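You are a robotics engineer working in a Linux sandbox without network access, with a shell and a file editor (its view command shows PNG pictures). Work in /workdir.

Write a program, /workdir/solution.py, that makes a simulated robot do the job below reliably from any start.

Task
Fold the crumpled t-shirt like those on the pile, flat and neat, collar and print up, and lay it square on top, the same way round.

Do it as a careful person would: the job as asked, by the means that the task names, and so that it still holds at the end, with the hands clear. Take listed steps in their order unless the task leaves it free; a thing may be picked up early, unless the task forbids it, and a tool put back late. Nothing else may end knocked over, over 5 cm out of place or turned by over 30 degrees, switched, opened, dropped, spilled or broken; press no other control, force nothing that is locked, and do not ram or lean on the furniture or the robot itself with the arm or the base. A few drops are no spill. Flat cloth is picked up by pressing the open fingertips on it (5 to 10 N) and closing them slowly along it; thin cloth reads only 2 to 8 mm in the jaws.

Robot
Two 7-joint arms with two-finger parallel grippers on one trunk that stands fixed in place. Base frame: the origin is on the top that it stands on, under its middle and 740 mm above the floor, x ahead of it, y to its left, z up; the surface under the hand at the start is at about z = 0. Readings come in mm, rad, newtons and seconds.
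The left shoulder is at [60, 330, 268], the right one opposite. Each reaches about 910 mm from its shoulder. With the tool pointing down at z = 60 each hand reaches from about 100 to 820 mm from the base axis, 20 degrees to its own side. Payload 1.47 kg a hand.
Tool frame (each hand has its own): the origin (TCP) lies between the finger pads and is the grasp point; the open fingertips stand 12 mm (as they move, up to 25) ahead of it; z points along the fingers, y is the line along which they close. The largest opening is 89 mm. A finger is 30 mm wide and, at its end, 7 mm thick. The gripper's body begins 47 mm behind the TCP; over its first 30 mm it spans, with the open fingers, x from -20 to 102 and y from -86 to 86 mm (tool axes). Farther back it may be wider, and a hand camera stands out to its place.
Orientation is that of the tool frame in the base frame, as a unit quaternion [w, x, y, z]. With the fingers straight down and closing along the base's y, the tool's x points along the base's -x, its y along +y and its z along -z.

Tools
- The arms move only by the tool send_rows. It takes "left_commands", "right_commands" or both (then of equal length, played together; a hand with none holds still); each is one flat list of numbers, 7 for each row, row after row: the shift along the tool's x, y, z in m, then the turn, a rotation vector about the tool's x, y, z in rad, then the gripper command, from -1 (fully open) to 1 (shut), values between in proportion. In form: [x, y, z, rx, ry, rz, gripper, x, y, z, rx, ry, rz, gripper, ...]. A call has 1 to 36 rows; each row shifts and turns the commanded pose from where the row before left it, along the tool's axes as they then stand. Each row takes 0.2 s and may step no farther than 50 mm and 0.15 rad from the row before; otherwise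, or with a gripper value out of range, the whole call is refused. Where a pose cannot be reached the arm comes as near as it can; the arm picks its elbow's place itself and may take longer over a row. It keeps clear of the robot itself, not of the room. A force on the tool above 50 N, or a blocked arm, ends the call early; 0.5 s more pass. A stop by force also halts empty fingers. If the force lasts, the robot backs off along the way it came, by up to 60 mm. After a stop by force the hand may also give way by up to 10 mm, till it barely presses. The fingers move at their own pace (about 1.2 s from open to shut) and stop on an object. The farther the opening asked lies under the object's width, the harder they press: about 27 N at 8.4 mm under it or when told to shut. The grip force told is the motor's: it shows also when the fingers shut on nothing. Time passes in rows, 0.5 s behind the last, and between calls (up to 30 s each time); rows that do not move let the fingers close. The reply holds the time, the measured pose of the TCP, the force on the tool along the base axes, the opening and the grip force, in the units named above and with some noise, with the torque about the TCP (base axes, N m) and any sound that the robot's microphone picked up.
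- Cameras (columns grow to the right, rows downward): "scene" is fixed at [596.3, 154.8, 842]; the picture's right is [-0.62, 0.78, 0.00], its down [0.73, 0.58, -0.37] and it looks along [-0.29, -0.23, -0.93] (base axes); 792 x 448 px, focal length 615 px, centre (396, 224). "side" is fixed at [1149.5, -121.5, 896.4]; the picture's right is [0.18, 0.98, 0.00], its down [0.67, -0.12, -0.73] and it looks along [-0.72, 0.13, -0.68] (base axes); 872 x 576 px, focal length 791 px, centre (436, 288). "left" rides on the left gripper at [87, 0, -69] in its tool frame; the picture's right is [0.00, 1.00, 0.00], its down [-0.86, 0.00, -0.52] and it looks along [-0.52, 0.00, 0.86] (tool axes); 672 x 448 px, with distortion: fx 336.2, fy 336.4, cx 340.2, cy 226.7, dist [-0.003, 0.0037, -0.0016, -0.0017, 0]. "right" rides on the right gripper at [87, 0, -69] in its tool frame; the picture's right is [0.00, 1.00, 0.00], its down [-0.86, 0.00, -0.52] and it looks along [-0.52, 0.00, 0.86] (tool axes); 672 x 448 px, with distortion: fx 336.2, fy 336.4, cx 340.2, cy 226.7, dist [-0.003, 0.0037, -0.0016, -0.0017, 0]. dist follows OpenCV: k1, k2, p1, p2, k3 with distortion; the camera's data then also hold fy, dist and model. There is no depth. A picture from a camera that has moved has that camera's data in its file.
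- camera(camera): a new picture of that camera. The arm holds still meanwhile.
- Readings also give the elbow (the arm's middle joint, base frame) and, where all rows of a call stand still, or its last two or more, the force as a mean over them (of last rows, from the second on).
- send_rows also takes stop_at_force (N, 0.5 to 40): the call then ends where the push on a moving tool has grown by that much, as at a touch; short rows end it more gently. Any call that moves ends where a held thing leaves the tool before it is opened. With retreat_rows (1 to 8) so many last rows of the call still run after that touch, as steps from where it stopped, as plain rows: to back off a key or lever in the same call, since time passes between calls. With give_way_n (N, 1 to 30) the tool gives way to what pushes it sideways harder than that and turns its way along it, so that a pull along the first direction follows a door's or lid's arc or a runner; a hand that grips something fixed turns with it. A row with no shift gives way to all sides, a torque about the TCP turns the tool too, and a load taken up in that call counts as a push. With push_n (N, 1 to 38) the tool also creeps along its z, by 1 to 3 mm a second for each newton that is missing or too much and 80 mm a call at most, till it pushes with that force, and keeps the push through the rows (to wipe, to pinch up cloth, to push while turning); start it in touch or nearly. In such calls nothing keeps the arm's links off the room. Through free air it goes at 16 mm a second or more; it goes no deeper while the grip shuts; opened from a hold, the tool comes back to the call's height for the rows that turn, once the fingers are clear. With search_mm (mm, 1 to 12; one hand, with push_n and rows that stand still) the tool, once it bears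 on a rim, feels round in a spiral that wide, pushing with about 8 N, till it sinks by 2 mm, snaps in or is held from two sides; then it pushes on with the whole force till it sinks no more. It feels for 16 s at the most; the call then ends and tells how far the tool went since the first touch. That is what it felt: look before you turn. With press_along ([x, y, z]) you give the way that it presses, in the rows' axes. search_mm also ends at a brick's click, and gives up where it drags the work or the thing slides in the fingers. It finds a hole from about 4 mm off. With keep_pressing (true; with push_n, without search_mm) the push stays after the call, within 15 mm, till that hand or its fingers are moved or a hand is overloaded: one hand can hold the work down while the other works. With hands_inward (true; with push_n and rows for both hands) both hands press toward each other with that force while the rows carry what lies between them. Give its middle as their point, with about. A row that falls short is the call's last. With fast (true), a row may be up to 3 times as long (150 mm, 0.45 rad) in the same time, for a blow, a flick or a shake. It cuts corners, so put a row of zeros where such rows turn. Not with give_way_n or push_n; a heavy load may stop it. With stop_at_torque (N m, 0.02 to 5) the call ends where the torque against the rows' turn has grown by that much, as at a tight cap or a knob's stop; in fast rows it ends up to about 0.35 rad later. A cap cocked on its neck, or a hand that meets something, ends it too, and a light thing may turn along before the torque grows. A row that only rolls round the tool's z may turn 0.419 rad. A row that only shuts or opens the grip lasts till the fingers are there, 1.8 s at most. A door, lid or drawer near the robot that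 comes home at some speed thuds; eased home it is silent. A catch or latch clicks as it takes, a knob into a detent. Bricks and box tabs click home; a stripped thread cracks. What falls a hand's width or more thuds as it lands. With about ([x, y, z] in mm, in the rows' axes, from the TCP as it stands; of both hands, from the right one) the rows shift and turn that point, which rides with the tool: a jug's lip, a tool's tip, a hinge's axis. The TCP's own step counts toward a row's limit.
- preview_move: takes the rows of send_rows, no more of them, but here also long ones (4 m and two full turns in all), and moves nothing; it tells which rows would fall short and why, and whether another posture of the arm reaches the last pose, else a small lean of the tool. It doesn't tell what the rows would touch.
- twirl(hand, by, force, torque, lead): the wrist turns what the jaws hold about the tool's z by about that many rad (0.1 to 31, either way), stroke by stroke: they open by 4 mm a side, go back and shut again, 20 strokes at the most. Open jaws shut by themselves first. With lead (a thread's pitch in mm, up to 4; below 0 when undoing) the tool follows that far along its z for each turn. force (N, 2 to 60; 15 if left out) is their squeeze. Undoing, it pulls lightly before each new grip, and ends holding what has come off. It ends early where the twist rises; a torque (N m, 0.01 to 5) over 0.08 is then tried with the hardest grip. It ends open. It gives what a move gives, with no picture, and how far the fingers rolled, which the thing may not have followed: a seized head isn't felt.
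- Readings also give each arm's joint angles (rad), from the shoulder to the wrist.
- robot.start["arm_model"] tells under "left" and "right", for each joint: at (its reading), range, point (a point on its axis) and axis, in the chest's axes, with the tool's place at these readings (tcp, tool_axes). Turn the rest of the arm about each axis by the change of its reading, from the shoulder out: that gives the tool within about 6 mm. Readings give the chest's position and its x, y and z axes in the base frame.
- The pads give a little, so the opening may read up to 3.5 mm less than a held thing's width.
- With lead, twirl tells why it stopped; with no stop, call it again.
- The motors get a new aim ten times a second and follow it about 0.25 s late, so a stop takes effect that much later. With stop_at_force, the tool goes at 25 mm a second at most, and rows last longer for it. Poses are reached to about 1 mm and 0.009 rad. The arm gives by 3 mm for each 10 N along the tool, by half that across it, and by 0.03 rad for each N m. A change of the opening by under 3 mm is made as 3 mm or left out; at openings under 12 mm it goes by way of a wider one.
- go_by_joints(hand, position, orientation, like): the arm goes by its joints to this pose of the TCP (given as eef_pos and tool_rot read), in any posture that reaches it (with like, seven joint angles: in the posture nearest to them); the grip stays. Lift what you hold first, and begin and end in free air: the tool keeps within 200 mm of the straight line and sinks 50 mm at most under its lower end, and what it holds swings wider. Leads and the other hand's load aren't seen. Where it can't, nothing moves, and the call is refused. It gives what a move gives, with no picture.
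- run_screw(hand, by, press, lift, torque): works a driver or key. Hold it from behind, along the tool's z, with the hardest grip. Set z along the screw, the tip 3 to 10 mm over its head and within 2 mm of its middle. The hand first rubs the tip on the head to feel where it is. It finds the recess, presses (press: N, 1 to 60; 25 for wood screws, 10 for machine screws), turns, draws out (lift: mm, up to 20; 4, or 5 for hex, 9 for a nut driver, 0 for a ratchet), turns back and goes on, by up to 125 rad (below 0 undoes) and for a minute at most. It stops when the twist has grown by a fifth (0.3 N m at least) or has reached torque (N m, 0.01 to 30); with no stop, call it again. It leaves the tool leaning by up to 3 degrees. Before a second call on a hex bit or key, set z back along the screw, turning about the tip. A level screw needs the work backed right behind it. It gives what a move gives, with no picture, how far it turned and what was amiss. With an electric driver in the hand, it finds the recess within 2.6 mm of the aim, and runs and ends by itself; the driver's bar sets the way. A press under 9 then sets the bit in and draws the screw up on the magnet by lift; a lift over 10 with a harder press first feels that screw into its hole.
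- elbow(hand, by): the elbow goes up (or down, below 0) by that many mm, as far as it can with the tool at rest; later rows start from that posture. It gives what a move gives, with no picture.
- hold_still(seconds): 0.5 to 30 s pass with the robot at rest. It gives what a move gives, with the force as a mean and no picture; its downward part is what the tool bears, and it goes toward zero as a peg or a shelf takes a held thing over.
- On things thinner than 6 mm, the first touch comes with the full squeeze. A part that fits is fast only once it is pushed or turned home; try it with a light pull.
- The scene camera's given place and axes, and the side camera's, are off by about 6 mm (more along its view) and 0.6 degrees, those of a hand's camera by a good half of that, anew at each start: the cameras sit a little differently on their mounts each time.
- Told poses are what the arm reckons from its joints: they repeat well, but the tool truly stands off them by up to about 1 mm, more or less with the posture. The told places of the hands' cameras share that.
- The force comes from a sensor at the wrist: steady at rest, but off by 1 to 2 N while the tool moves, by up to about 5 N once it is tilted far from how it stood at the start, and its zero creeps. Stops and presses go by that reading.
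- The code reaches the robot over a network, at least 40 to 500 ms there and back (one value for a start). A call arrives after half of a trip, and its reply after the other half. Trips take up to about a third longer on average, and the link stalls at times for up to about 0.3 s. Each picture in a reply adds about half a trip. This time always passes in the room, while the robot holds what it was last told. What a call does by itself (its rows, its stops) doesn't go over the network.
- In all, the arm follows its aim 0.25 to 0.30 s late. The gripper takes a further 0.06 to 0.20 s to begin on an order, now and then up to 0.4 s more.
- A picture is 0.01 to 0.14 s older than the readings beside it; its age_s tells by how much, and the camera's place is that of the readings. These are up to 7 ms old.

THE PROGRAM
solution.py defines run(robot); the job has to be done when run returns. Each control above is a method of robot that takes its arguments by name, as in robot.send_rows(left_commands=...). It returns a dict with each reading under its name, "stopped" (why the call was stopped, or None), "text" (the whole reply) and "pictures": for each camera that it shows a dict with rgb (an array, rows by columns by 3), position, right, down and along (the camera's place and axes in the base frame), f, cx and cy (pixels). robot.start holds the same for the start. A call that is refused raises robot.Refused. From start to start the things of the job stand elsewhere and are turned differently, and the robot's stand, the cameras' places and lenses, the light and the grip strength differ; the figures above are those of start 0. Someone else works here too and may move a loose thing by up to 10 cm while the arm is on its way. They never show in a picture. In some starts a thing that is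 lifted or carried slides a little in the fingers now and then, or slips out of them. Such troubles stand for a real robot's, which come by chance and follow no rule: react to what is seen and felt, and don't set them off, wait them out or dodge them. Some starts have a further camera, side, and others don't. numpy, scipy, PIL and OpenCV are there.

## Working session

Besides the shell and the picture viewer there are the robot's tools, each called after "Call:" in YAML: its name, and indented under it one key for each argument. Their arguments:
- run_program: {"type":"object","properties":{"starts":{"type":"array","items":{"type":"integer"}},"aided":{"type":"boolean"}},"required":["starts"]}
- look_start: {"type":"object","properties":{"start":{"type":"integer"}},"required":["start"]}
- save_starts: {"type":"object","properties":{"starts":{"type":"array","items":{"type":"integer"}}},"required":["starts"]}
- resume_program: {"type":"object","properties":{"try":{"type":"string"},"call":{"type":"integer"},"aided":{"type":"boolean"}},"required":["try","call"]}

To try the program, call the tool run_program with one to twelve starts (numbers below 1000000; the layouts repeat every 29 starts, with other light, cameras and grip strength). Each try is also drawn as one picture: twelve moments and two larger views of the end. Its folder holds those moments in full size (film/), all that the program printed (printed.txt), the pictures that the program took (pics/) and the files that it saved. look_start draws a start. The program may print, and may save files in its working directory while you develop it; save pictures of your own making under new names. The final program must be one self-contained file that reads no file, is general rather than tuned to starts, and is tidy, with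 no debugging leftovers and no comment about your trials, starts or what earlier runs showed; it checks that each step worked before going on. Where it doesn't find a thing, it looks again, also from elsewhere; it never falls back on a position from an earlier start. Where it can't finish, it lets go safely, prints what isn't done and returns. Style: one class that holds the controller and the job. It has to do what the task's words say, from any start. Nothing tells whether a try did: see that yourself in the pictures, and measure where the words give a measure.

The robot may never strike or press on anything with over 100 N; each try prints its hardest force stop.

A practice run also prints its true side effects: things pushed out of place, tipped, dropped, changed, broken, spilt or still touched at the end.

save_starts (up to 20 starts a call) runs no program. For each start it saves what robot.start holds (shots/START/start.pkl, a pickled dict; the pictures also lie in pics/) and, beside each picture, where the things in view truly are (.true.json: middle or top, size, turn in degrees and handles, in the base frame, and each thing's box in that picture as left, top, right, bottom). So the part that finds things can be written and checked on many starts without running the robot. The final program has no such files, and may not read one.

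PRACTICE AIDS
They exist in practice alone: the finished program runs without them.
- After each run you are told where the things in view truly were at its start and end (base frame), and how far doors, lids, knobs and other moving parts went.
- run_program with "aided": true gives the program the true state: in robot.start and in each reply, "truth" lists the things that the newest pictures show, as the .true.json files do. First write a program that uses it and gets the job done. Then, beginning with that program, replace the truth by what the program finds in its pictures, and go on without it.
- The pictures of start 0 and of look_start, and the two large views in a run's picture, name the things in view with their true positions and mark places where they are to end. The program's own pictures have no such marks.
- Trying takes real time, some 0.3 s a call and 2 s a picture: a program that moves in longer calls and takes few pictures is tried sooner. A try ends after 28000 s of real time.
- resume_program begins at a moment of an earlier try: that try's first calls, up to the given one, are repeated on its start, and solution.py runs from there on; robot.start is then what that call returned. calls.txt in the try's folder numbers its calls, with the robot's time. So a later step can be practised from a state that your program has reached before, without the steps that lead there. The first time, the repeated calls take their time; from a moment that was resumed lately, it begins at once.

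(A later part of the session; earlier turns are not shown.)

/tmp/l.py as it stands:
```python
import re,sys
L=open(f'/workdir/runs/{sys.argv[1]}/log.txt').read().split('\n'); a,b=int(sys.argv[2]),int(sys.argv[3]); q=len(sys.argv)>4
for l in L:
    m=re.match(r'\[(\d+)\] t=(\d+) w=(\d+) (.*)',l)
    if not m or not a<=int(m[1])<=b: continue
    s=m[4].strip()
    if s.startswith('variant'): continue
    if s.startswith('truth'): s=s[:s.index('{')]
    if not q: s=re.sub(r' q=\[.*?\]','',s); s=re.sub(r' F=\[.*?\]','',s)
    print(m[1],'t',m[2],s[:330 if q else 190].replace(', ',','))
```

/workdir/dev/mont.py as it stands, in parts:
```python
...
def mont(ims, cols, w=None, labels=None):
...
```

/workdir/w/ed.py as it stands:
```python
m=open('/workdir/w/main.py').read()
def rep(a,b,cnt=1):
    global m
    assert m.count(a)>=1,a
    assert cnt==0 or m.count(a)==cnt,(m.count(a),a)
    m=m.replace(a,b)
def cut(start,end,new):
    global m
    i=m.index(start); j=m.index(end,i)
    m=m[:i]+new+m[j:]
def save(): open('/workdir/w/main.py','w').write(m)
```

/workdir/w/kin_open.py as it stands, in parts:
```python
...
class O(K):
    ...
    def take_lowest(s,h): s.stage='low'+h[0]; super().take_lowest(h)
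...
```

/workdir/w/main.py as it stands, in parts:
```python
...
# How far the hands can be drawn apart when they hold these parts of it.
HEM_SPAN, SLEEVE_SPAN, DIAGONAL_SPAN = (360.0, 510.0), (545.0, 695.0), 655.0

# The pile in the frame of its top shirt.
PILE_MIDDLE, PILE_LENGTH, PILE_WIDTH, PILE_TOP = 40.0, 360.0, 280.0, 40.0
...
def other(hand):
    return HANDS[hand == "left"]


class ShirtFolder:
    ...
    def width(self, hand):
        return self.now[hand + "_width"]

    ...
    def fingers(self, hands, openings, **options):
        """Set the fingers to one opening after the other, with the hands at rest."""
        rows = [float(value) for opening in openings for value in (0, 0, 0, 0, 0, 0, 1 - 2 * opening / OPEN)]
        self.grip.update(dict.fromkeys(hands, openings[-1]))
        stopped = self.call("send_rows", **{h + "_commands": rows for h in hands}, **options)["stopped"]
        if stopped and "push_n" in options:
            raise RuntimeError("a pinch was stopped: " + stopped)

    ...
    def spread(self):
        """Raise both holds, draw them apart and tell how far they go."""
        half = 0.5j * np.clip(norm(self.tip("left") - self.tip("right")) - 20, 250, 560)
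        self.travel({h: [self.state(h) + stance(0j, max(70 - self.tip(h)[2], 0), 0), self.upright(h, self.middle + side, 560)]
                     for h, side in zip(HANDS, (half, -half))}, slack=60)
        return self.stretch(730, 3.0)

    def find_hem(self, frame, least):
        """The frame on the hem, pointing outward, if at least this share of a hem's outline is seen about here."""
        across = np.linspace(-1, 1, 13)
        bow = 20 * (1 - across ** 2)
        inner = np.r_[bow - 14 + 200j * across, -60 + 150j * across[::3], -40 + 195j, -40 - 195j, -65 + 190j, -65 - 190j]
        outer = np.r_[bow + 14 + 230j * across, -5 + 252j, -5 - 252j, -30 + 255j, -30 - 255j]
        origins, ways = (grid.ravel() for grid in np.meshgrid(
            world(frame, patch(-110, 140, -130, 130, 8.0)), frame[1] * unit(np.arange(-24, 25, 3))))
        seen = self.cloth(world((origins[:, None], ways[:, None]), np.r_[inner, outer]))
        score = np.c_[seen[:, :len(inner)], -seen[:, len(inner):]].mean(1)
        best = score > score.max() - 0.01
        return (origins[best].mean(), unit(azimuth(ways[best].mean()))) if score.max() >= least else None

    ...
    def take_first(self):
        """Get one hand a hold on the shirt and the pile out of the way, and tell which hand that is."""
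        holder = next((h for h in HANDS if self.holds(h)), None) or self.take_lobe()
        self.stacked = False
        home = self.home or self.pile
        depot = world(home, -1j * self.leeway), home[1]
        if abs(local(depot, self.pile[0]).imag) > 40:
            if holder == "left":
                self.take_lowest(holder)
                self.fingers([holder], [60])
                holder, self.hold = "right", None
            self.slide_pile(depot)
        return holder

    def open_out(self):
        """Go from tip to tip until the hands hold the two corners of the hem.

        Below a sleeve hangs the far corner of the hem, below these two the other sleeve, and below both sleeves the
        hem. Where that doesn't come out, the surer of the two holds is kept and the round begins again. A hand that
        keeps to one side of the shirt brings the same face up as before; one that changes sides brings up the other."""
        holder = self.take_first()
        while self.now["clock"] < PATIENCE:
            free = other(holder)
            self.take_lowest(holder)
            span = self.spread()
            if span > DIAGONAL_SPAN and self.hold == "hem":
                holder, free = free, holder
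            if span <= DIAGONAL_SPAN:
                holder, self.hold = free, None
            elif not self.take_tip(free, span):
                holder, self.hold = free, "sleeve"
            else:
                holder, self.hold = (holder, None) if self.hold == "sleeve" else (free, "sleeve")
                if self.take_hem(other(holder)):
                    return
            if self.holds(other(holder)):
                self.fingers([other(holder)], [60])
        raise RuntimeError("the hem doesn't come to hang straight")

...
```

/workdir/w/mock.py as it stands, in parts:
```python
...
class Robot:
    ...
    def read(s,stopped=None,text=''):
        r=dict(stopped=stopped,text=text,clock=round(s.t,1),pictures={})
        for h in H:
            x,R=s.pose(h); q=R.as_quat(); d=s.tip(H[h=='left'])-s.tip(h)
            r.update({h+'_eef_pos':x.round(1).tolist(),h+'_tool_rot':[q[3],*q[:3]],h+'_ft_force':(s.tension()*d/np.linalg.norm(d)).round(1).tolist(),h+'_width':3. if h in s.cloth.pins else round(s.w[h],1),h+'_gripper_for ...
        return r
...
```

```bash
cd /workdir/w; cat > /tmp/p2.py <<'EOF'
exec(open('ed.py').read())
rep('''            if span <= DIAGONAL_SPAN:
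                holder, self.hold = free, None
''','''            if span <= DIAGONAL_SPAN:
                holder, self.hold = holder if self.hold and self.width(free) > ONE_TIP else free, None
''')
rep('''HEM_SPAN, SLEEVE_SPAN, DIAGONAL_SPAN = (360.0, 510.0), (545.0, 695.0), 655.0
''','''HEM_SPAN, SLEEVE_SPAN, DIAGONAL_SPAN = (360.0, 510.0), (545.0, 695.0), 655.0
ONE_TIP = 5.8           # jaws that read more than this hold more than one of its tips
''')
save()
EOF
python3 /tmp/p2.py; cd /workdir; for s in 55; do python3 /tmp/l.py 024_start55 15 22 | cut -c1-200; done; python3 /tmp/h.py 024 55 4 | cut -c1-150; grep -h "HANG" runs/02[34]*/log.txt | sed 's/.*HANG//' | awk '{print $3,$6,$8}' | sort -k3 -n | tr '\n' ';'
```

```text
15 t 42 truth [[492,-80,2],[488,-271,18],[469,-408,396],[408,-110,11]] [485,-360,76] 
15 t 42 END [(497,-113),-90.1]
15 t 42 PINCH {'l': (497,-113)} [-90.1] {}
16 t 46 send  |l [499,-113,73,-90,0,0] w=41.6 |r [445,-405,402,-10,0,0] w=4.0
17 t 47 send  |l [496,-113,16,-90,0,0] w=41.6 |r [445,-405,402,-10,0,0] w=4.0
18 t 51 send  |l [498,-115,7,-90,0,0] w=7.6 |r [445,-405,402,-10,0,0] w=4.0
18 t 51 TAKE_END (497,-113)
19 t 55 send  |l [370,134,556,-32,3,-2] w=6.8 |r [371,-336,560,-1,0,0] w=4.0
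20 t 61 send stopped in row 6 (left hand): the force on the tool changed by as much |l [368,236,556,-32,1,-1] w=7.2 |r [371,-438,557,-1,0,0] w=4.3
20 t 61 STRETCH 673.9
20 t 61 ===== take_tip
20 t 61 PLAN [0.6,[(480,-120),'6.0deg']]
20 t 61 PLAN [0.0,[(372,-102),'-180.0deg']]
21 t 63 send  |l [262,229,491,-32,0,0] w=7.2 |r [262,-433,490,-1,0,0] w=4.0
22 t 63 truth [[228,240,485],[276,58,462],[286,-428,486],[236,201,433]] [291,-111,459] 
22 t 63 SIDE take_tip hang
runs/024_start4/log.txt
   [4] t=8 w=14 ===== take_lobe
   [8] t=14 pinch r 385,-156 S2:32/H1:87
   [11] t=26 w=224 ===== take_lowest
   [15] t=40 pinch l 420,77 H0:41/S3:121
   [20] t=55 w=974 ===== take_tip
   [22] t=58   HANG l H0:37/H1:399 w=5.6 r S2:32/N:348 w=4.4 span 693 z 489 204 476 58 172
   [28] t=69 pinch l 428,103 S3:23/H1:125
   [31] t=77 w=1397 ===== take_hem
   [35] t=88   HANG l S3:20/N:350 w=3.6 r S2:32/N:350 w=4.4 span 636 z 80 112 565 573 430
   [47] t=106 pinch r 320,-181 H1:34/S2:141 l 253,245 H0:41/S3:280
   [54] t=137 w=2226 ===== recover
   [54] t=137 w=2226 ===== get_clear
   [57] t=143 w=2311 ===== take_lowest
   [61] t=154 pinch r 281,-12 S2:40/N:122
   [66] t=170 w=2751 ===== take_tip
   [68] t=173   HANG l H0:34/H1:428 w=2.9 r S2:36/N:102 w=4.0 span 699 z 459 172 484 278 414
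   [74] t=184 pinch l 317,-166 S3:39/H1:177
   [78] t=194 w=3206 ===== take_lowest
   [82] t=207 pinch r 234,341 H1:44/S2:50
   [96] t=248 w=3926 ===== take_lowest
   [100] t=260 pinch l 325,76 S3:72/N:117
runs/024_start55/log.txt
   [4] t=8 w=13 ===== take_lobe
   [8] t=16 pinch r 608,-146 S2:34/H1:86
   [11] t=27 w=157 ===== take_lowest
   [15] t=42 pinch l 497,-113 H0:33/S3:90
   [20] t=61 w=1020 ===== take_tip
   [22] t=63   HANG l H0:36/S3:69 w=7.2 r S2:25/N:325 w=4.0 span 662 z 485 462 486 433 459
   [28] t=76 pinch l 557,-137 N:83/H1:162
   [32] t=91 w=1623 ===== take_lowest
   [36] t=106 pinch r 359,-72 H0:67/H1:70
   [41] t=124 w=2098 ===== take_tip
   [43] t=126   HANG l N:141/S3:287 w=3.6 r H1:42/H0:62 w=4.9 span 696 z 470 465 209 445 413
   [49] t=138 pinch r 539,-20 S3:62/S2:84
   [53] t=154 w=2620 ===== take_lowest
   [57] t=169 pinch l 489,17 H1:27/H0:208
   [62] t=186 w=3050 ===== take_tip
   [64] t=188   HANG l H1:21/H0:415 w=5.6 r S3:36/N:343 w=3.2 span 718 z 189 498 48 479 185
   [70] t=203 pinch l 471,-226 N:115/H0:192
   [74] t=215 w=3410 ===== take_lowest
   [78] t=229 pinch r 505,-32 H0:86/H1:122
   [83] t=248 w=3843 ===== take_tip
   [85] t=251   HANG l N:100/S2:250 w=4.0 r H0:71/H1:304 w=4.3 span 667 z 423 213 246 188 398
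   [91] t=262 pinch r 527,-32 S3:61/S2:234
```

```bash
cd /workdir/w; cat > /tmp/p3.py <<'EOF'
exec(open('ed.py').read())
rep('''                holder, self.hold = holder if self.hold and self.width(free) > ONE_TIP else free, None
''','''                holder, self.hold = free, None
''')
rep("ONE_TIP = 5.8 ","ONE_TIP = 6.3 ")
rep('''            self.take_lowest(holder)
            span = self.spread()
            if span > DIAGONAL_SPAN and''','''            span = self.take_diagonal(holder)
            if span > DIAGONAL_SPAN and''')
rep('''    def find_hem(self, frame, least):''','''    def take_diagonal(self, holder):
        """Take the lowest tip and tell how far it is from the other hold. If more than that tip comes up, try once more."""
        for last in (False, True):
            self.take_lowest(holder)
            span = self.spread()
            if last or self.width(other(holder)) < ONE_TIP:
                return span
            self.fingers([other(holder)], [60])

    def find_hem(self, frame, least):''')
save()
EOF
python3 /tmp/p3.py; cat mk.sh; (time ./mk.sh 4 13) 2>&1 | tail -12 | cut -c1-200; (seq 0 28 | ALL=1 OMP_NUM_THREADS=1 OPENBLAS_NUM_THREADS=1 timeout 500 xargs -P 2 -n 5 python3 kin_open.py | sort -s -n) 2>&1 | cut -c1-160 | awk '{print}' | tail -70
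```

```text
#!/bin/bash
cd /workdir/w; ./build.sh
echo "$@" | tr ' ' '\n' | OMP_NUM_THREADS=1 OPENBLAS_NUM_THREADS=1 xargs -P 2 -I{} sh -c 'python3 mock.py ../solution.py {} 2>&1 | grep -v "^variant" | tr "\n" " " | cut -c1-700; echo'
The print lies 10 mm along and -17 mm across from the pile's, turned by 6 degrees; the cloth reaches -5 mm past the pile's edges. clock 278.5 stage return_pile == 13 t=278 u -295..-31 v -192..173 shor

Starting over: forced failure The print lies 6 mm along and -29 mm across from the pile's, turned by 0 degrees; the cloth reaches -7 mm past the pile's edges. Trying again: the shirt doesn't lie squar


real	0m50.829s
user	1m18.780s
sys	0m3.785s
0 r 0 t 183 det 0 gap 25 {'lowr': 1, '712l': 0, '630l': 0, 'lay_out': 6, 'halve': 6}  []
0 l 0 t 77 det 0 gap 175 {'lowl': 1, '712r': 0, '630r': 0}  []
1 r 129 t 216 det 0 gap 89 {'lowr': 49, '712l': 3, '630l': 18, 'lay_out': 87, 'halve': 90}  []
1 l 129 t 122 det 0 gap 126 {'lowl': 2, 'lowr': 49, '712l': 3, '630r': 18}  []
2 r 0 t 193 det 1 gap 36 {'lowr': 0, '712l': 0, '630l': 0, 'lay_out': 3, 'halve': 6}  []
2 l 0 t 78 det 0 gap 139 {'lowl': 1, '712r': 0, '630r': 0}  []
3 r 0 t 181 det 0 gap 76 {'lowr': 0, '712l': 1, '630l': 0, 'lay_out': 8, 'halve': 2}  []
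3 l 0 t 78 det 0 gap 159 {'lowl': 1, '712r': 0, '630r': 0}  []
4 r 0 t 183 det 0 gap 86 {'lowr': 1, '712l': 2, '630l': 1, 'lay_out': 23, 'halve': 6}  []
4 l 0 t 82 det 0 gap 123 {'lowl': 1, '712r': 1, '630r': 1}  []
5 r 0 t 177 det 0 gap 76 {'lowr': 1, '712l': 1, '630l': 2, 'lay_out': 29, 'halve': 2}  []
5 l 0 t 79 det 0 gap 156 {'lowl': 2, '712r': 2, '630r': 2}  []
6 r 0 t 184 det 0 gap 89 {'lowr': 4, '712l': 4, '630l': 1, 'lay_out': 36, 'halve': 14}  []
6 l 0 t 81 det 0 gap 173 {'lowl': 1, '712r': 2, '630r': 1}  []
7 r 53 t 205 det 0 gap 88 {'lowr': 23, '712l': 6, '630l': 7, 'lay_out': 51, 'halve': 44}  []
7 l 53 t 120 det 0 gap 141 {'lowl': 1, 'lowr': 23, '712l': 6, '630r': 7}  []
8 r 0 t 180 det 0 gap 76 {'lowr': 0, '712l': 1, '630l': 1, 'lay_out': 16, 'halve': 2}  []
8 l 0 t 79 det 0 gap 123 {'lowl': 1, '712r': 1, '630r': 1}  []
9 r 0 t 194 det 1 gap 57 {'lowr': 1, '712l': 0, '630l': 0, 'lay_out': 8, 'halve': 7}  []
9 l 0 t 77 det 0 gap 178 {'lowl': 0, '712r': 0, '630r': 0}  []
10 r 26 t 188 det 0 gap 42 {'lowr': 4, '712l': 16, '630l': 6, 'lay_out': 51, 'halve': 23}  []
10 l 26 t 83 det 0 gap 136 {'lowl': 2, '712r': 3, '630r': 6}  []
11 r 0 t 196 det 0 gap 89 {'lowr': 3, '712l': 1, '630l': 1, 'lay_out': 14, 'halve': 18}  []
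11 l 0 t 80 det 0 gap 183 {'lowl': 1, '712r': 0, '630r': 1}  []
12 r 0 t 186 det 0 gap 44 {'lowr': 23, '712l': 2, '630l': 7, 'lay_out': 37, 'halve': 47}  []
12 l 0 t 82 det 0 gap 163 {'lowl': 1, '712r': 2, '630r': 7}  []
13 r 0 t 180 det 0 gap 48 {'lowr': 1, '712l': 0, '630l': 0, 'lay_out': 2, 'halve': 1}  []
13 l 0 t 78 det 0 gap 179 {'lowl': 1, '712r': 0, '630r': 0}  []
14 r 0 t 191 det 0 gap 76 {'lowr': 0, '712l': 0, '630l': 0, 'lay_out': 7, 'halve': 2}  []
14 l 0 t 77 det 0 gap 76 {'lowl': 1, '712r': 0, '630r': 0}  []
15 r 0 t 195 det 0 gap 86 {'lowr': 1, '712l': 1, '630l': 0, 'lay_out': 13, 'halve': 5}  []
15 l 0 t 81 det 0 gap 168 {'lowl': 1, '712r': 0, '630r': 0}  []
16 r 0 t 194 det 0 gap 86 {'lowr': 1, '712l': 1, '630l': 0, 'lay_out': 10, 'halve': 6}  []
16 l 0 t 78 det 0 gap 178 {'lowl': 1, '712r': 0, '630r': 0}  []
17 r 32 t 181 det 0 gap 27 {'lowr': 1, '712l': 0, '630l': 1, 'lay_out': 7, 'halve': 6}  []
17 l 32 t 79 det 0 gap 54 {'lowl': 1, '712r': 0, '630r': 1}  []
18 r 28 t 153 det 1 gap 73 {'lowr': 0, '712l': 1, '630l': 1, 'lay_out': 19, 'halve': 1}  [('first', 'right hand out of reach row 1 0.03 [ 3.0', [[379, 416, 470,
18   LOW lowl travel take_lowest 6 16 / 37 [[107, -234, 380, -135, 0, -1], [379, -415, 470, -15, 30, -8]]
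18 l 28 t 14 det 2 gap 6 {'lowl': 2} FAILED lowl the arms would meet []
19 r 144 t 199 det 0 gap 89 {'lowr': 4, '712l': 6, '630l': 3, 'lay_out': 48, 'halve': 17}  []
19 l 144 t 120 det 0 gap 86 {'lowl': 13, 'lowr': 4, '712l': 6, '630r': 3}  []
20 r 228 t 202 det 0 gap 88 {'lowr': 25, '712l': 5, '630l': 8, 'lay_out': 49, 'halve': 45}  []
20 l 228 t 123 det 0 gap 94 {'lowl': 32, 'lowr': 25, '712l': 5, '630r': 8}  []
21 r 0 t 182 det 1 gap 40 {'lowr': 1, '712l': 3, '630l': 1, 'lay_out': 22, 'halve': 4}  []
21 l 0 t 82 det 0 gap 61 {'lowl': 3, '712r': 1, '630r': 1}  []
22 r 0 t 195 det 0 gap 43 {'lowr': 3, '712l': 2, '630l': 1, 'lay_out': 27, 'halve': 20}  []
22 l 0 t 82 det 0 gap 168 {'lowl': 1, '712r': 1, '630r': 1}  []
23 r 0 t 178 det 0 gap 43 {'lowr': 0, '712l': 0, '630l': 0, 'lay_out': 6, 'halve': 1}  []
23 l 0 t 77 det 0 gap 129 {'lowl': 1, '712r': 0, '630r': 0}  []
24 r 0 t 180 det 0 gap 76 {'lowr': 1, '712l': 1, '630l': 1, 'lay_out': 18, 'halve': 3}  []
24 l 0 t 83 det 0 gap 107 {'lowl': 2, '712r': 1, '630r': 1}  []
25 r 29 t 178 det 0 gap 39 {'lowr': 1, '712l': 0, '630l': 0, 'lay_out': 6, 'halve': 2}  []
25 l 29 t 76 det 0 gap 84 {'lowl': 1, '712r': 0, '630r': 0}  []
26 r 7 t 176 det 0 gap 49 {'lowr': 1, '712l': 0, '630l': 0, 'lay_out': 6, 'halve': 1}  []
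26 l 7 t 76 det 0 gap 134 {'lowl': 1, '712r': 0, '630r': 0}  []
27 r 0 t 194 det 1 gap 57 {'lowr': 1, '712l': 1, '630l': 0, 'lay_out': 8, 'halve': 11}  []
27 l 0 t 78 det 0 gap 182 {'lowl': 1, '712r': 0, '630r': 0}  []
28 r 0 t 190 det 0 gap 76 {'lowr': 0, '712l': 0, '630l': 0, 'lay_out': 8, 'halve': 2}  []
28 l 0 t 78 det 0 gap 133 {'lowl': 1, '712r': 0, '630r': 0}  []
```

```bash
cd /workdir/w; cp main.py main_v10.py; cp main.py ../solution.py; (echo 5; echo 20) | OMP_NUM_THREADS=1 OPENBLAS_NUM_THREADS=1 xargs -P 2 -I{} sh -c 'python3 mock.py ../solution.py {} 2>&1 | tr "\n" " " | cut -c1-900; echo'; python3 -m pyflakes ../solution.py; grep -n "open(\|pickle\|truth" ../solution.py; cmp main.py ../solution.py && echo same
```

```text
Starting over: the shirt doesn't come to lie with its print up Trying again: the print doesn't show on top of the pile Starting over: the print doesn't show on top of the pile The shirt isn't folded neatly onto the pile: the hem doesn't come to hang straight == 20 t=649 u -420..149 v -144..217 short [] 

Starting over: the shirt doesn't come to lie with its print up The print lies 46 mm along and -31 mm across from the pile's, turned by 4 degrees; the cloth reaches 83 mm past the pile's edges. Trying again: the shirt doesn't lie square on the pile The print lies 46 mm along and -32 mm across from the pile's, turned by 4 degrees; the cloth reaches 83 mm past the pile's edges. Starting over: the shirt doesn't lie square on the pile The shirt isn't folded neatly onto the pile: the shirt doesn't come to lie with its print up == 5 t=637 u -538..-73 v -107..334 short [] 

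same
python3.13: No module named pyflakes
```

Call:
run_program:
  starts: [100,101,102,103,104,105,106,107,108,109,110,111]
  aided: false

```text
start 100: the program ran to its end; ended at 285 s after 117 calls; force stops 0; side effects: none; picture: runs/025_start100/film.png
truly, at the start (base frame, mm): blue work t-shirt middle [485.0, 85.0, 37.0], its own corners (two of the hem, then the upper outer ends) [[561.0, 159.0, 2.0], [503.0, 56.0, 2.0], [613.0, 13.0, 1.0], [509.0, 155.0, 1.0]], the middle of its top edge [424.0, -51.0, 2.0], 14% lying open; folded blue t-shirt middle [416.0, 470.0, 29.0], turned 78.0 degrees; folded blue t-shirt middle [414.0, 477.0, 9.0], turned 76.0 degrees
truly, at the end (base frame, mm): blue work t-shirt middle [432.0, 479.0, 51.0], its own corners (two of the hem, then the upper outer ends) [[280.0, 461.0, 40.0], [313.0, 530.0, 41.0], [375.0, 439.0, 40.0], [395.0, 541.0, 49.0]], the middle of its top edge [248.0, 509.0, 41.0], 29% lying open
The print lies 4 mm along and -5 mm across from the pile's, turned by -0 degrees; the cloth reaches 4 mm past the pile's edges.

start 101: the program ran to its end; ended at 304 s after 123 calls; force stops 0; side effects: none; picture: runs/025_start101/film.png
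truly, at the start (base frame, mm): blue work t-shirt middle [474.0, -108.0, 37.0], its own corners (two of the hem, then the upper outer ends) [[559.0, -172.0, 2.0], [448.0, -130.0, 2.0], [423.0, -245.0, 1.0], [547.0, -121.0, 1.0]], the middle of its top edge [331.0, -68.0, 2.0], 14% lying open
truly, at the end (base frame, mm): blue work t-shirt middle [671.0, 295.0, 50.0], its own corners (two of the hem, then the upper outer ends) [[536.0, 367.0, 41.0], [598.0, 415.0, 40.0], [605.0, 287.0, 40.0], [671.0, 355.0, 54.0]], the middle of its top edge [535.0, 425.0, 41.0], 29% lying open
The print lies 10 mm along and 3 mm across from the pile's, turned by -0 degrees; the cloth reaches 3 mm past the pile's edges.

start 102: the program ran to its end; ended at 327 s after 124 calls; force stops 0; side effects: none; picture: runs/025_start102/film.png
truly, at the start (base frame, mm): blue work t-shirt middle [439.0, 32.0, 37.0], its own corners (two of the hem, then the upper outer ends) [[541.0, 1.0, 2.0], [423.0, 3.0, 2.0], [438.0, -114.0, 1.0], [512.0, 46.0, 1.0]], the middle of its top edge [291.0, 21.0, 2.0], 14% lying open
truly, at the end (base frame, mm): blue work t-shirt middle [694.0, 338.0, 51.0], its own corners (two of the hem, then the upper outer ends) [[550.0, 399.0, 41.0], [628.0, 419.0, 42.0], [634.0, 365.0, 46.0], [702.0, 371.0, 56.0]], the middle of its top edge [546.0, 467.0, 41.0], 30% lying open
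The print lies 6 mm along and 6 mm across from the pile's, turned by 4 degrees; the cloth reaches 11 mm past the pile's edges.

start 103: the program ran to its end; ended at 283 s after 123 calls; force stops 0; side effects: none; picture: runs/025_start103/film.png
truly, at the start (base frame, mm): blue work t-shirt middle [516.0, 56.0, 37.0], its own corners (two of the hem, then the upper outer ends) [[619.0, 28.0, 2.0], [501.0, 26.0, 2.0], [520.0, -91.0, 1.0], [589.0, 71.0, 1.0]], the middle of its top edge [368.0, 40.0, 2.0], 14% lying open
truly, at the end (base frame, mm): blue work t-shirt middle [743.0, 346.0, 52.0], its own corners (two of the hem, then the upper outer ends) [[612.0, 417.0, 41.0], [689.0, 445.0, 41.0], [704.0, 342.0, 41.0], [723.0, 418.0, 55.0]], the middle of its top edge [612.0, 479.0, 41.0], 29% lying open
The print lies 17 mm along and 15 mm across from the pile's, turned by -1 degrees; the cloth reaches 8 mm past the pile's edges.

start 104: the program ran to its end; ended at 282 s after 115 calls; force stops 0; side effects: none; picture: runs/025_start104/film.png
truly, at the start (base frame, mm): blue work t-shirt middle [554.0, 35.0, 37.0], its own corners (two of the hem, then the upper outer ends) [[628.0, 112.0, 2.0], [573.0, 6.0, 2.0], [684.0, -33.0, 1.0], [575.0, 106.0, 1.0]], the middle of its top edge [497.0, -103.0, 2.0], 14% lying open; folded blue t-shirt middle [497.0, 332.0, 29.0], turned 97.0 degrees; folded blue t-shirt middle [492.0, 332.0, 9.0], turned 94.0 degrees
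truly, at the end (base frame, mm): blue work t-shirt middle [508.0, 340.0, 50.0], its own corners (two of the hem, then the upper outer ends) [[359.0, 283.0, 41.0], [377.0, 340.0, 41.0], [473.0, 291.0, 40.0], [456.0, 370.0, 53.0]], the middle of its top edge [326.0, 313.0, 41.0], 29% lying open
The print lies 8 mm along and -2 mm across from the pile's, turned by 2 degrees; the cloth reaches 4 mm past the pile's edges.

start 105: the program ran to its end; ended at 640 s after 228 calls; force stops 0; side effects: none; picture: runs/025_start105/film.png
truly, at the start (base frame, mm): blue work t-shirt middle [178.0, -164.0, 37.0], its own corners (two of the hem, then the upper outer ends) [[207.0, -267.0, 2.0], [144.0, -166.0, 2.0], [54.0, -242.0, 1.0], [229.0, -219.0, 1.0]], the middle of its top edge [89.0, -46.0, 2.0], 14% lying open; folded blue t-shirt middle [638.0, -212.0, 29.0], turned 9.0 degrees; folded blue t-shirt middle [636.0, -207.0, 9.0], turned 7.0 degrees
truly, at the end (base frame, mm): blue work t-shirt middle [323.0, 227.0, 24.0], its own corners (two of the hem, then the upper outer ends) [[393.0, 144.0, 23.0], [351.0, 227.0, 22.0], [436.0, 281.0, 4.0], [241.0, 319.0, 34.0]], the middle of its top edge [262.0, 216.0, 2.0], 18% lying open
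Starting over: the shirt doesn't come to lie with its print up
The shirt isn't folded neatly onto the pile: the hem doesn't come to hang straight

start 106: the program ran to its end; ended at 656 s after 250 calls; force stops 0; side effects: none; picture: runs/025_start106/film.png
truly, at the start (base frame, mm): blue work t-shirt middle [268.0, -35.0, 37.0], its own corners (two of the hem, then the upper outer ends) [[371.0, -64.0, 2.0], [252.0, -65.0, 2.0], [269.0, -182.0, 1.0], [341.0, -21.0, 1.0]], the middle of its top edge [120.0, -50.0, 2.0], 15% lying open; folded blue t-shirt middle [452.0, 274.0, 29.0], turned 47.0 degrees; folded blue t-shirt middle [453.0, 282.0, 9.0], turned 45.0 degrees
truly, at the end (base frame, mm): blue work t-shirt middle [471.0, 266.0, 52.0], its own corners (two of the hem, then the upper outer ends) [[378.0, 325.0, 44.0], [387.0, 388.0, 50.0], [421.0, 233.0, 45.0], [450.0, 348.0, 49.0]], the middle of its top edge [324.0, 388.0, 41.0], 29% lying open
Trying again: the shirt doesn't lie flat
Starting over: the shirt doesn't lie flat
The print lies 8 mm along and -2 mm across from the pile's, turned by -0 degrees; the cloth reaches 3 mm past the pile's edges.

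start 107: the program ran to its end; ended at 331 s after 137 calls; force stops 0; side effects: none; picture: runs/025_start107/film.png
truly, at the start (base frame, mm): blue work t-shirt middle [248.0, -7.0, 37.0], its own corners (two of the hem, then the upper outer ends) [[326.0, -80.0, 2.0], [220.0, -27.0, 2.0], [183.0, -139.0, 1.0], [320.0, -27.0, 1.0]], the middle of its top edge [110.0, 47.0, 2.0], 14% lying open; folded blue t-shirt middle [418.0, 270.0, 29.0], turned 51.0 degrees; folded blue t-shirt middle [416.0, 274.0, 9.0], turned 48.0 degrees
truly, at the end (base frame, mm): blue work t-shirt middle [442.0, 253.0, 52.0], its own corners (two of the hem, then the upper outer ends) [[315.0, 321.0, 41.0], [354.0, 326.0, 41.0], [371.0, 243.0, 40.0], [425.0, 328.0, 51.0]], the middle of its top edge [285.0, 353.0, 41.0], 29% lying open
The print lies 1 mm along and 6 mm across from the pile's, turned by 1 degrees; the cloth reaches 11 mm past the pile's edges.

start 108: the program ran to its end; ended at 305 s after 118 calls; force stops 0; side effects: none; picture: runs/025_start108/film.png
truly, at the start (base frame, mm): blue work t-shirt middle [458.0, -142.0, 37.0], its own corners (two of the hem, then the upper outer ends) [[560.0, -173.0, 2.0], [441.0, -171.0, 2.0], [457.0, -288.0, 1.0], [531.0, -128.0, 1.0]], the middle of its top edge [310.0, -153.0, 2.0], 14% lying open; folded blue t-shirt middle [610.0, 194.0, 29.0], turned 57.0 degrees
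truly, at the end (base frame, mm): blue work t-shirt middle [635.0, 184.0, 52.0], its own corners (two of the hem, then the upper outer ends) [[513.0, 235.0, 41.0], [563.0, 215.0, 44.0], [571.0, 161.0, 40.0], [615.0, 235.0, 50.0]], the middle of its top edge [460.0, 278.0, 41.0], 31% lying open
The print lies 8 mm along and -3 mm across from the pile's, turned by 0 degrees; the cloth reaches 21 mm past the pile's edges.

start 109: the program ran to its end; ended at 359 s after 126 calls; force stops 0; side effects: none; picture: runs/025_start109/film.png
truly, at the start (base frame, mm): blue work t-shirt middle [431.0, 83.0, 37.0], its own corners (two of the hem, then the upper outer ends) [[530.0, 43.0, 2.0], [412.0, 55.0, 2.0], [418.0, -63.0, 1.0], [505.0, 90.0, 1.0]], the middle of its top edge [283.0, 84.0, 2.0], 14% lying open; folded blue t-shirt middle [656.0, 375.0, 29.0], turned 55.0 degrees
truly, at the end (base frame, mm): blue work t-shirt middle [668.0, 378.0, 50.0], its own corners (two of the hem, then the upper outer ends) [[524.0, 398.0, 41.0], [585.0, 459.0, 43.0], [595.0, 380.0, 40.0], [656.0, 440.0, 49.0]], the middle of its top edge [500.0, 478.0, 41.0], 30% lying open
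The print lies 13 mm along and 3 mm across from the pile's, turned by 2 degrees; the cloth reaches 4 mm past the pile's edges.

start 110: the program ran to its end; ended at 290 s after 114 calls; force stops 0; side effects: none; picture: runs/025_start110/film.png
truly, at the start (base frame, mm): blue work t-shirt middle [535.0, -49.0, 37.0], its own corners (two of the hem, then the upper outer ends) [[628.0, 4.0, 2.0], [546.0, -82.0, 2.0], [642.0, -150.0, 1.0], [575.0, 13.0, 1.0]], the middle of its top edge [443.0, -165.0, 2.0], 14% lying open; folded blue t-shirt middle [482.0, 412.0, 29.0], turned 79.0 degrees; folded blue t-shirt middle [479.0, 420.0, 9.0], turned 77.0 degrees
truly, at the end (base frame, mm): blue work t-shirt middle [493.0, 422.0, 51.0], its own corners (two of the hem, then the upper outer ends) [[340.0, 409.0, 41.0], [374.0, 466.0, 41.0], [442.0, 387.0, 40.0], [455.0, 485.0, 56.0]], the middle of its top edge [308.0, 442.0, 41.0], 29% lying open
The print lies 11 mm along and 5 mm across from the pile's, turned by 2 degrees; the cloth reaches 6 mm past the pile's edges.

start 111: the program ran to its end; ended at 291 s after 118 calls; force stops 0; side effects: none; picture: runs/025_start111/film.png
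truly, at the start (base frame, mm): blue work t-shirt middle [490.0, -72.0, 37.0], its own corners (two of the hem, then the upper outer ends) [[595.0, -92.0, 2.0], [477.0, -104.0, 2.0], [504.0, -218.0, 1.0], [562.0, -51.0, 1.0]], the middle of its top edge [344.0, -99.0, 2.0], 14% lying open; folded blue t-shirt middle [625.0, 212.0, 29.0], turned 47.0 degrees; folded blue t-shirt middle [626.0, 220.0, 9.0], turned 45.0 degrees
truly, at the end (base frame, mm): blue work t-shirt middle [650.0, 198.0, 50.0], its own corners (two of the hem, then the upper outer ends) [[514.0, 258.0, 41.0], [578.0, 311.0, 41.0], [586.0, 187.0, 40.0], [643.0, 270.0, 49.0]], the middle of its top edge [511.0, 325.0, 41.0], 29% lying open
The print lies 1 mm along and -6 mm across from the pile's, turned by -1 degrees; the cloth reaches 8 mm past the pile's edges.
```

```bash
cd /workdir; cmp solution.py w/main.py && echo same; ls runs | tail -14; ls runs/025_start100 runs/025_start100/film; ls runs/025_start100/pics | head -50
```

```text
same
024_start78
024_start8
025_start100
025_start101
025_start102
025_start103
025_start104
025_start105
025_start106
025_start107
025_start108
025_start109
025_start110
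025_start111
runs/025_start100:
calls.txt
film
film.png
pics
printed.txt
solution.py

runs/025_start100/film:
00_0s.png
01_22s.png
02_42s.png
03_59s.png
04_84s.png
05_105s.png
06_129s.png
07_157s.png
08_189s.png
09_210s.png
10_250s.png
11_285s.png
000_left.json
000_left.png
000_right.json
000_right.png
000_scene.json
000_scene.png
000_side.json
000_side.png
004_left.json
004_left.png
005_right.json
005_right.png
007_left.json
007_left.png
008_right.json
008_right.png
011_left.json
011_left.png
012_right.json
012_right.png
024_left.json
024_left.png
040_left.json
040_left.png
056_left.json
056_left.png
062_left.json
062_left.png
063_right.json
063_right.png
074_left.json
074_left.png
075_right.json
075_right.png
081_left.json
081_left.png
082_right.json
082_right.png
096_left.json
096_left.png
105_left.json
105_left.png
107_left.json
107_left.png
108_right.json
108_right.png
133_left.json
133_left.png
137_left.json
137_left.png
```

View /workdir/runs/025_start108/film.png

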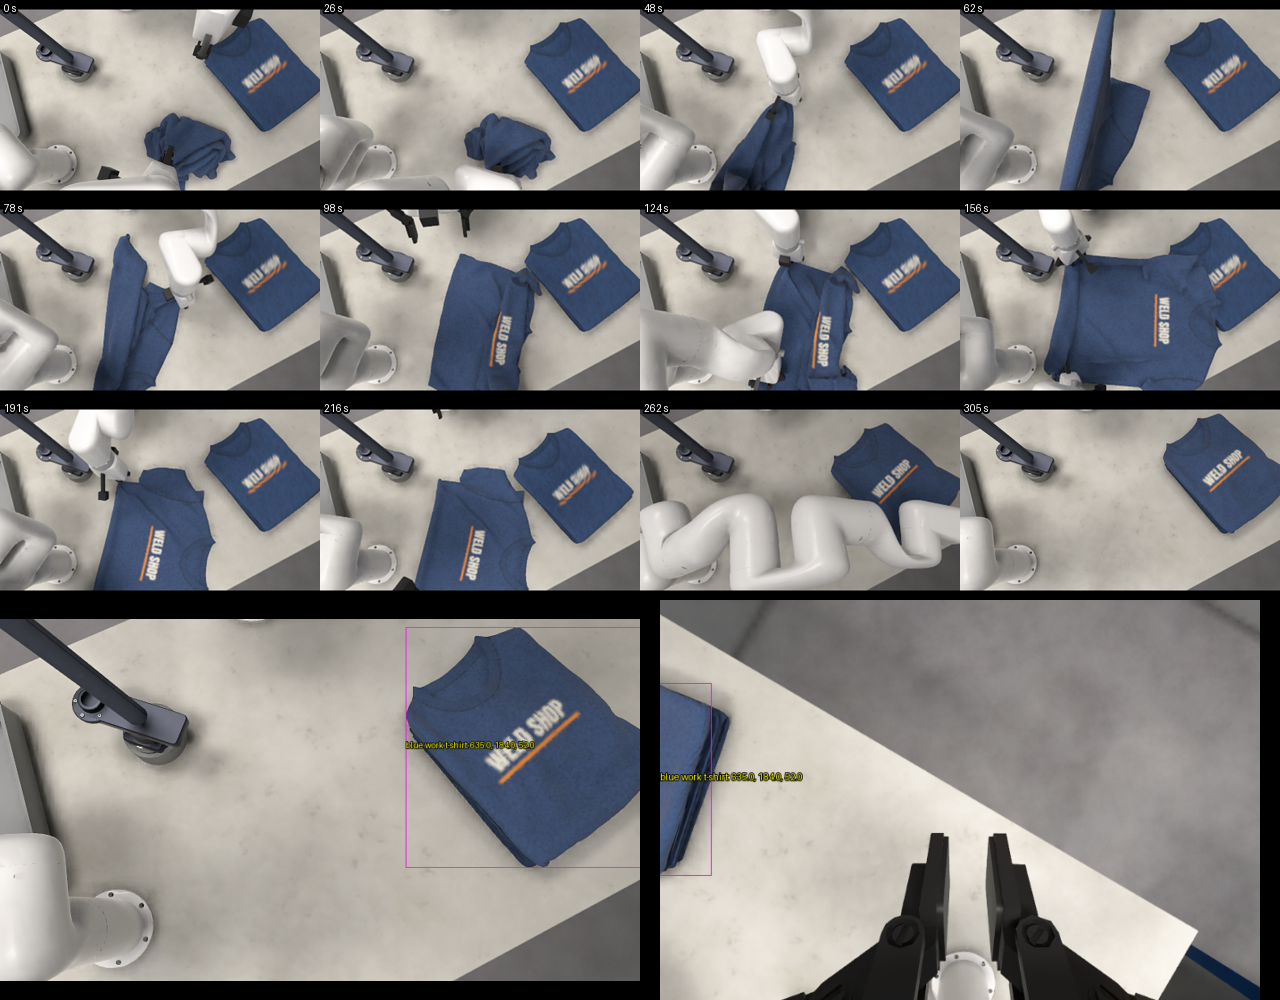

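```bash
cd /workdir; cat runs/025_start108/calls.txt | tail -25; ls runs/025_start108/pics | tail -12; cat dev/layouts.json | head -c 900; echo; cat /tmp/q.py; cat dev/mont.py
```

```text
94 254.5 s send_rows
95 260.0 s send_rows
96 262.2 s send_rows
97 264.0 s send_rows
98 267.5 s send_rows
99 271.9 s send_rows
100 273.9 s send_rows
101 275.8 s send_rows
102 276.7 s send_rows
103 278.9 s send_rows
104 281.8 s go_by_joints
105 284.3 s send_rows
106 284.4 s camera
107 285.4 s send_rows
108 287.1 s send_rows
109 287.2 s camera
110 288.2 s send_rows
111 292.1 s send_rows
112 295.2 s send_rows
113 296.6 s send_rows
114 298.1 s send_rows
115 299.0 s send_rows
116 302.8 s send_rows
117 303.0 s camera
118 305.0 s send_rows
105_left.json
105_left.png
108_left.json
108_left.png
109_right.json
109_right.png
135_left.json
135_left.png
138_left.json
138_left.png
147_left.json
147_left.png
{"0": {"ang": 0, "edge": 744.0, "pile": [494.0, 420.0], "yaw": 92.0, "heap": [550.0, 38.0]}, "1": {"ang": 45, "edge": 350.0, "pile": [483.0, 410.0], "yaw": 35.0, "heap": [224.0, 40.0]}, "2": {"ang": 45, "edge": 602.0, "pile": [717.0, 341.0], "yaw": 56.0, "heap": [558.0, -30.0]}, "3": {"ang": 45, "edge": 552.0, "pile": [699.0, 350.0], "yaw": 28.0, "heap": [491.0, 13.0]}, "4": {"ang": 45, "edge": 494.0, "pile": [600.0, 359.0], "yaw": 49.0, "heap": [417.0, -45.0]}, "5": {"ang": 45, "edge": 546.0, "pile": [603.0, 247.0], "yaw": 42.0, "heap": [479.0, -3.0]}, "6": {"ang": 45, "edge": 450.0, "pile": [628.0, 328.0], "yaw": 39.0, "heap": [401.0, 161.0]}, "7": {"ang": 45, "edge": 396.0, "pile": [573.0, 362.0], "yaw": 46.0, "heap": [309.0, 87.0]}, "8": {"ang": 45, "edge": 550.0, "pile": [637.0, 283.0], "yaw": 31.0, "heap": [414.0, -42.0]}, "9": {"ang": 45, "edge": 546.0, "pile": [740, 360], "yaw": 
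import glob,cv2,sys,re,json,ast,numpy as np
sys.path.insert(0,'/workdir/dev'); from replay import *
from mont import mont
ims=[];labs=[]
for r in sys.argv[1:]:
    b,s=r.split('/'); d=f'/workdir/runs/{b}_start{s}'; L=open(d+'/log.txt').read().split('\n')
    num=lambda l:int(l[1:l.index(']')]) if l.startswith('[') else -1
    i=next(k for k,l in enumerate(L) if '===== inspect' in l)
    pl=[ast.literal_eval(l[l.index('{'):]) for l in L[:i] if '   pile ' in l]
    t=next(l for l in L[i:] if ' truth ' in l); T=ast.literal_eval(t[t.index('{'):])
    j=max(k for k in range(i) if 'FIND_PILE True' in L[k]); m=re.search(r"\((-?\d+), (-?\d+)\), '(-?[\d.]+)deg",L[j-1]); fr=(complex(int(m[1]),int(m[2])),unit(float(m[3])))
    top=[p for p in pl if p['centre'][2]>20]
    if top and abs(complex(*top[-1]['centre'][:2])-world(fr,41))<30: slab=(complex(*top[-1]['centre'][:2]),unit(top[-1].get('yaw',top[-1].get('turn',0))+90))
    else: slab=(world(fr,41),fr[1]); print('(est)',end='')
    C=np.array(T['corners']); c=local(slab,flat(C)); o=np.argsort(np.angle(c)); 
    sq=[l for l in L[:i] if 'SQUARED' in l][-1].split('SQUARED')[1]
    print(r,[(round(c[k].real),round(c[k].imag),round(C[k,2])) for k in o],'top',T['top_z'],sq,[l.split('BORDER')[1] for l in L[:i] if 'BORDER' in l][-1],'slab-vs-print',np.round(local(fr,slab[0])),round(azimuth(slab[1]/fr[1]),1))
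import cv2, numpy as np, sys
def mont(ims, cols, w=None, labels=None):
    if w is None: w=ims[0].shape[1]
    out=[]
    for i,im in enumerate(ims):
        if im.ndim==2: im=np.dstack([im]*3)
        h=int(im.shape[0]*w/im.shape[1])
        im=cv2.resize(im,(w,h),interpolation=cv2.INTER_AREA)
        if labels: cv2.putText(im,str(labels[i]),(4,16),cv2.FONT_HERSHEY_SIMPLEX,0.5,(0,0,255),2)
        out.append(im)
    H=max(o.shape[0] for o in out)
    rows=(len(out)+cols-1)//cols
    M=np.zeros((rows*H,cols*w,3),np.uint8)
    for i,o in enumerate(out):
        M[(i//cols)*H:(i//cols)*H+o.shape[0],(i%cols)*w:(i%cols+1)*w]=o
    return M
if __name__=='__main__':
    out=sys.argv[1]; cols=int(sys.argv[2]); w=int(sys.argv[3]); fs=sys.argv[4:]
    cv2.imwrite(out,mont([cv2.imread(f) for f in fs],cols,w,[f.split('/')[-1][:-4] for f in fs]))
```

```bash
cd /workdir; python3 - <<'EOF'
import sys,glob,cv2
sys.path.insert(0,'dev')
from mont import mont
ims=[];labs=[]
for s in range(100,112):
    f=sorted(glob.glob(f'runs/025_start{s}/film/*.png'))[-1]
    ims.append(cv2.imread(f)); labs.append(str(s))
cv2.imwrite('/tmp/a.png',mont(ims,3,660,labs))
EOF
```

```text
(no output)
```

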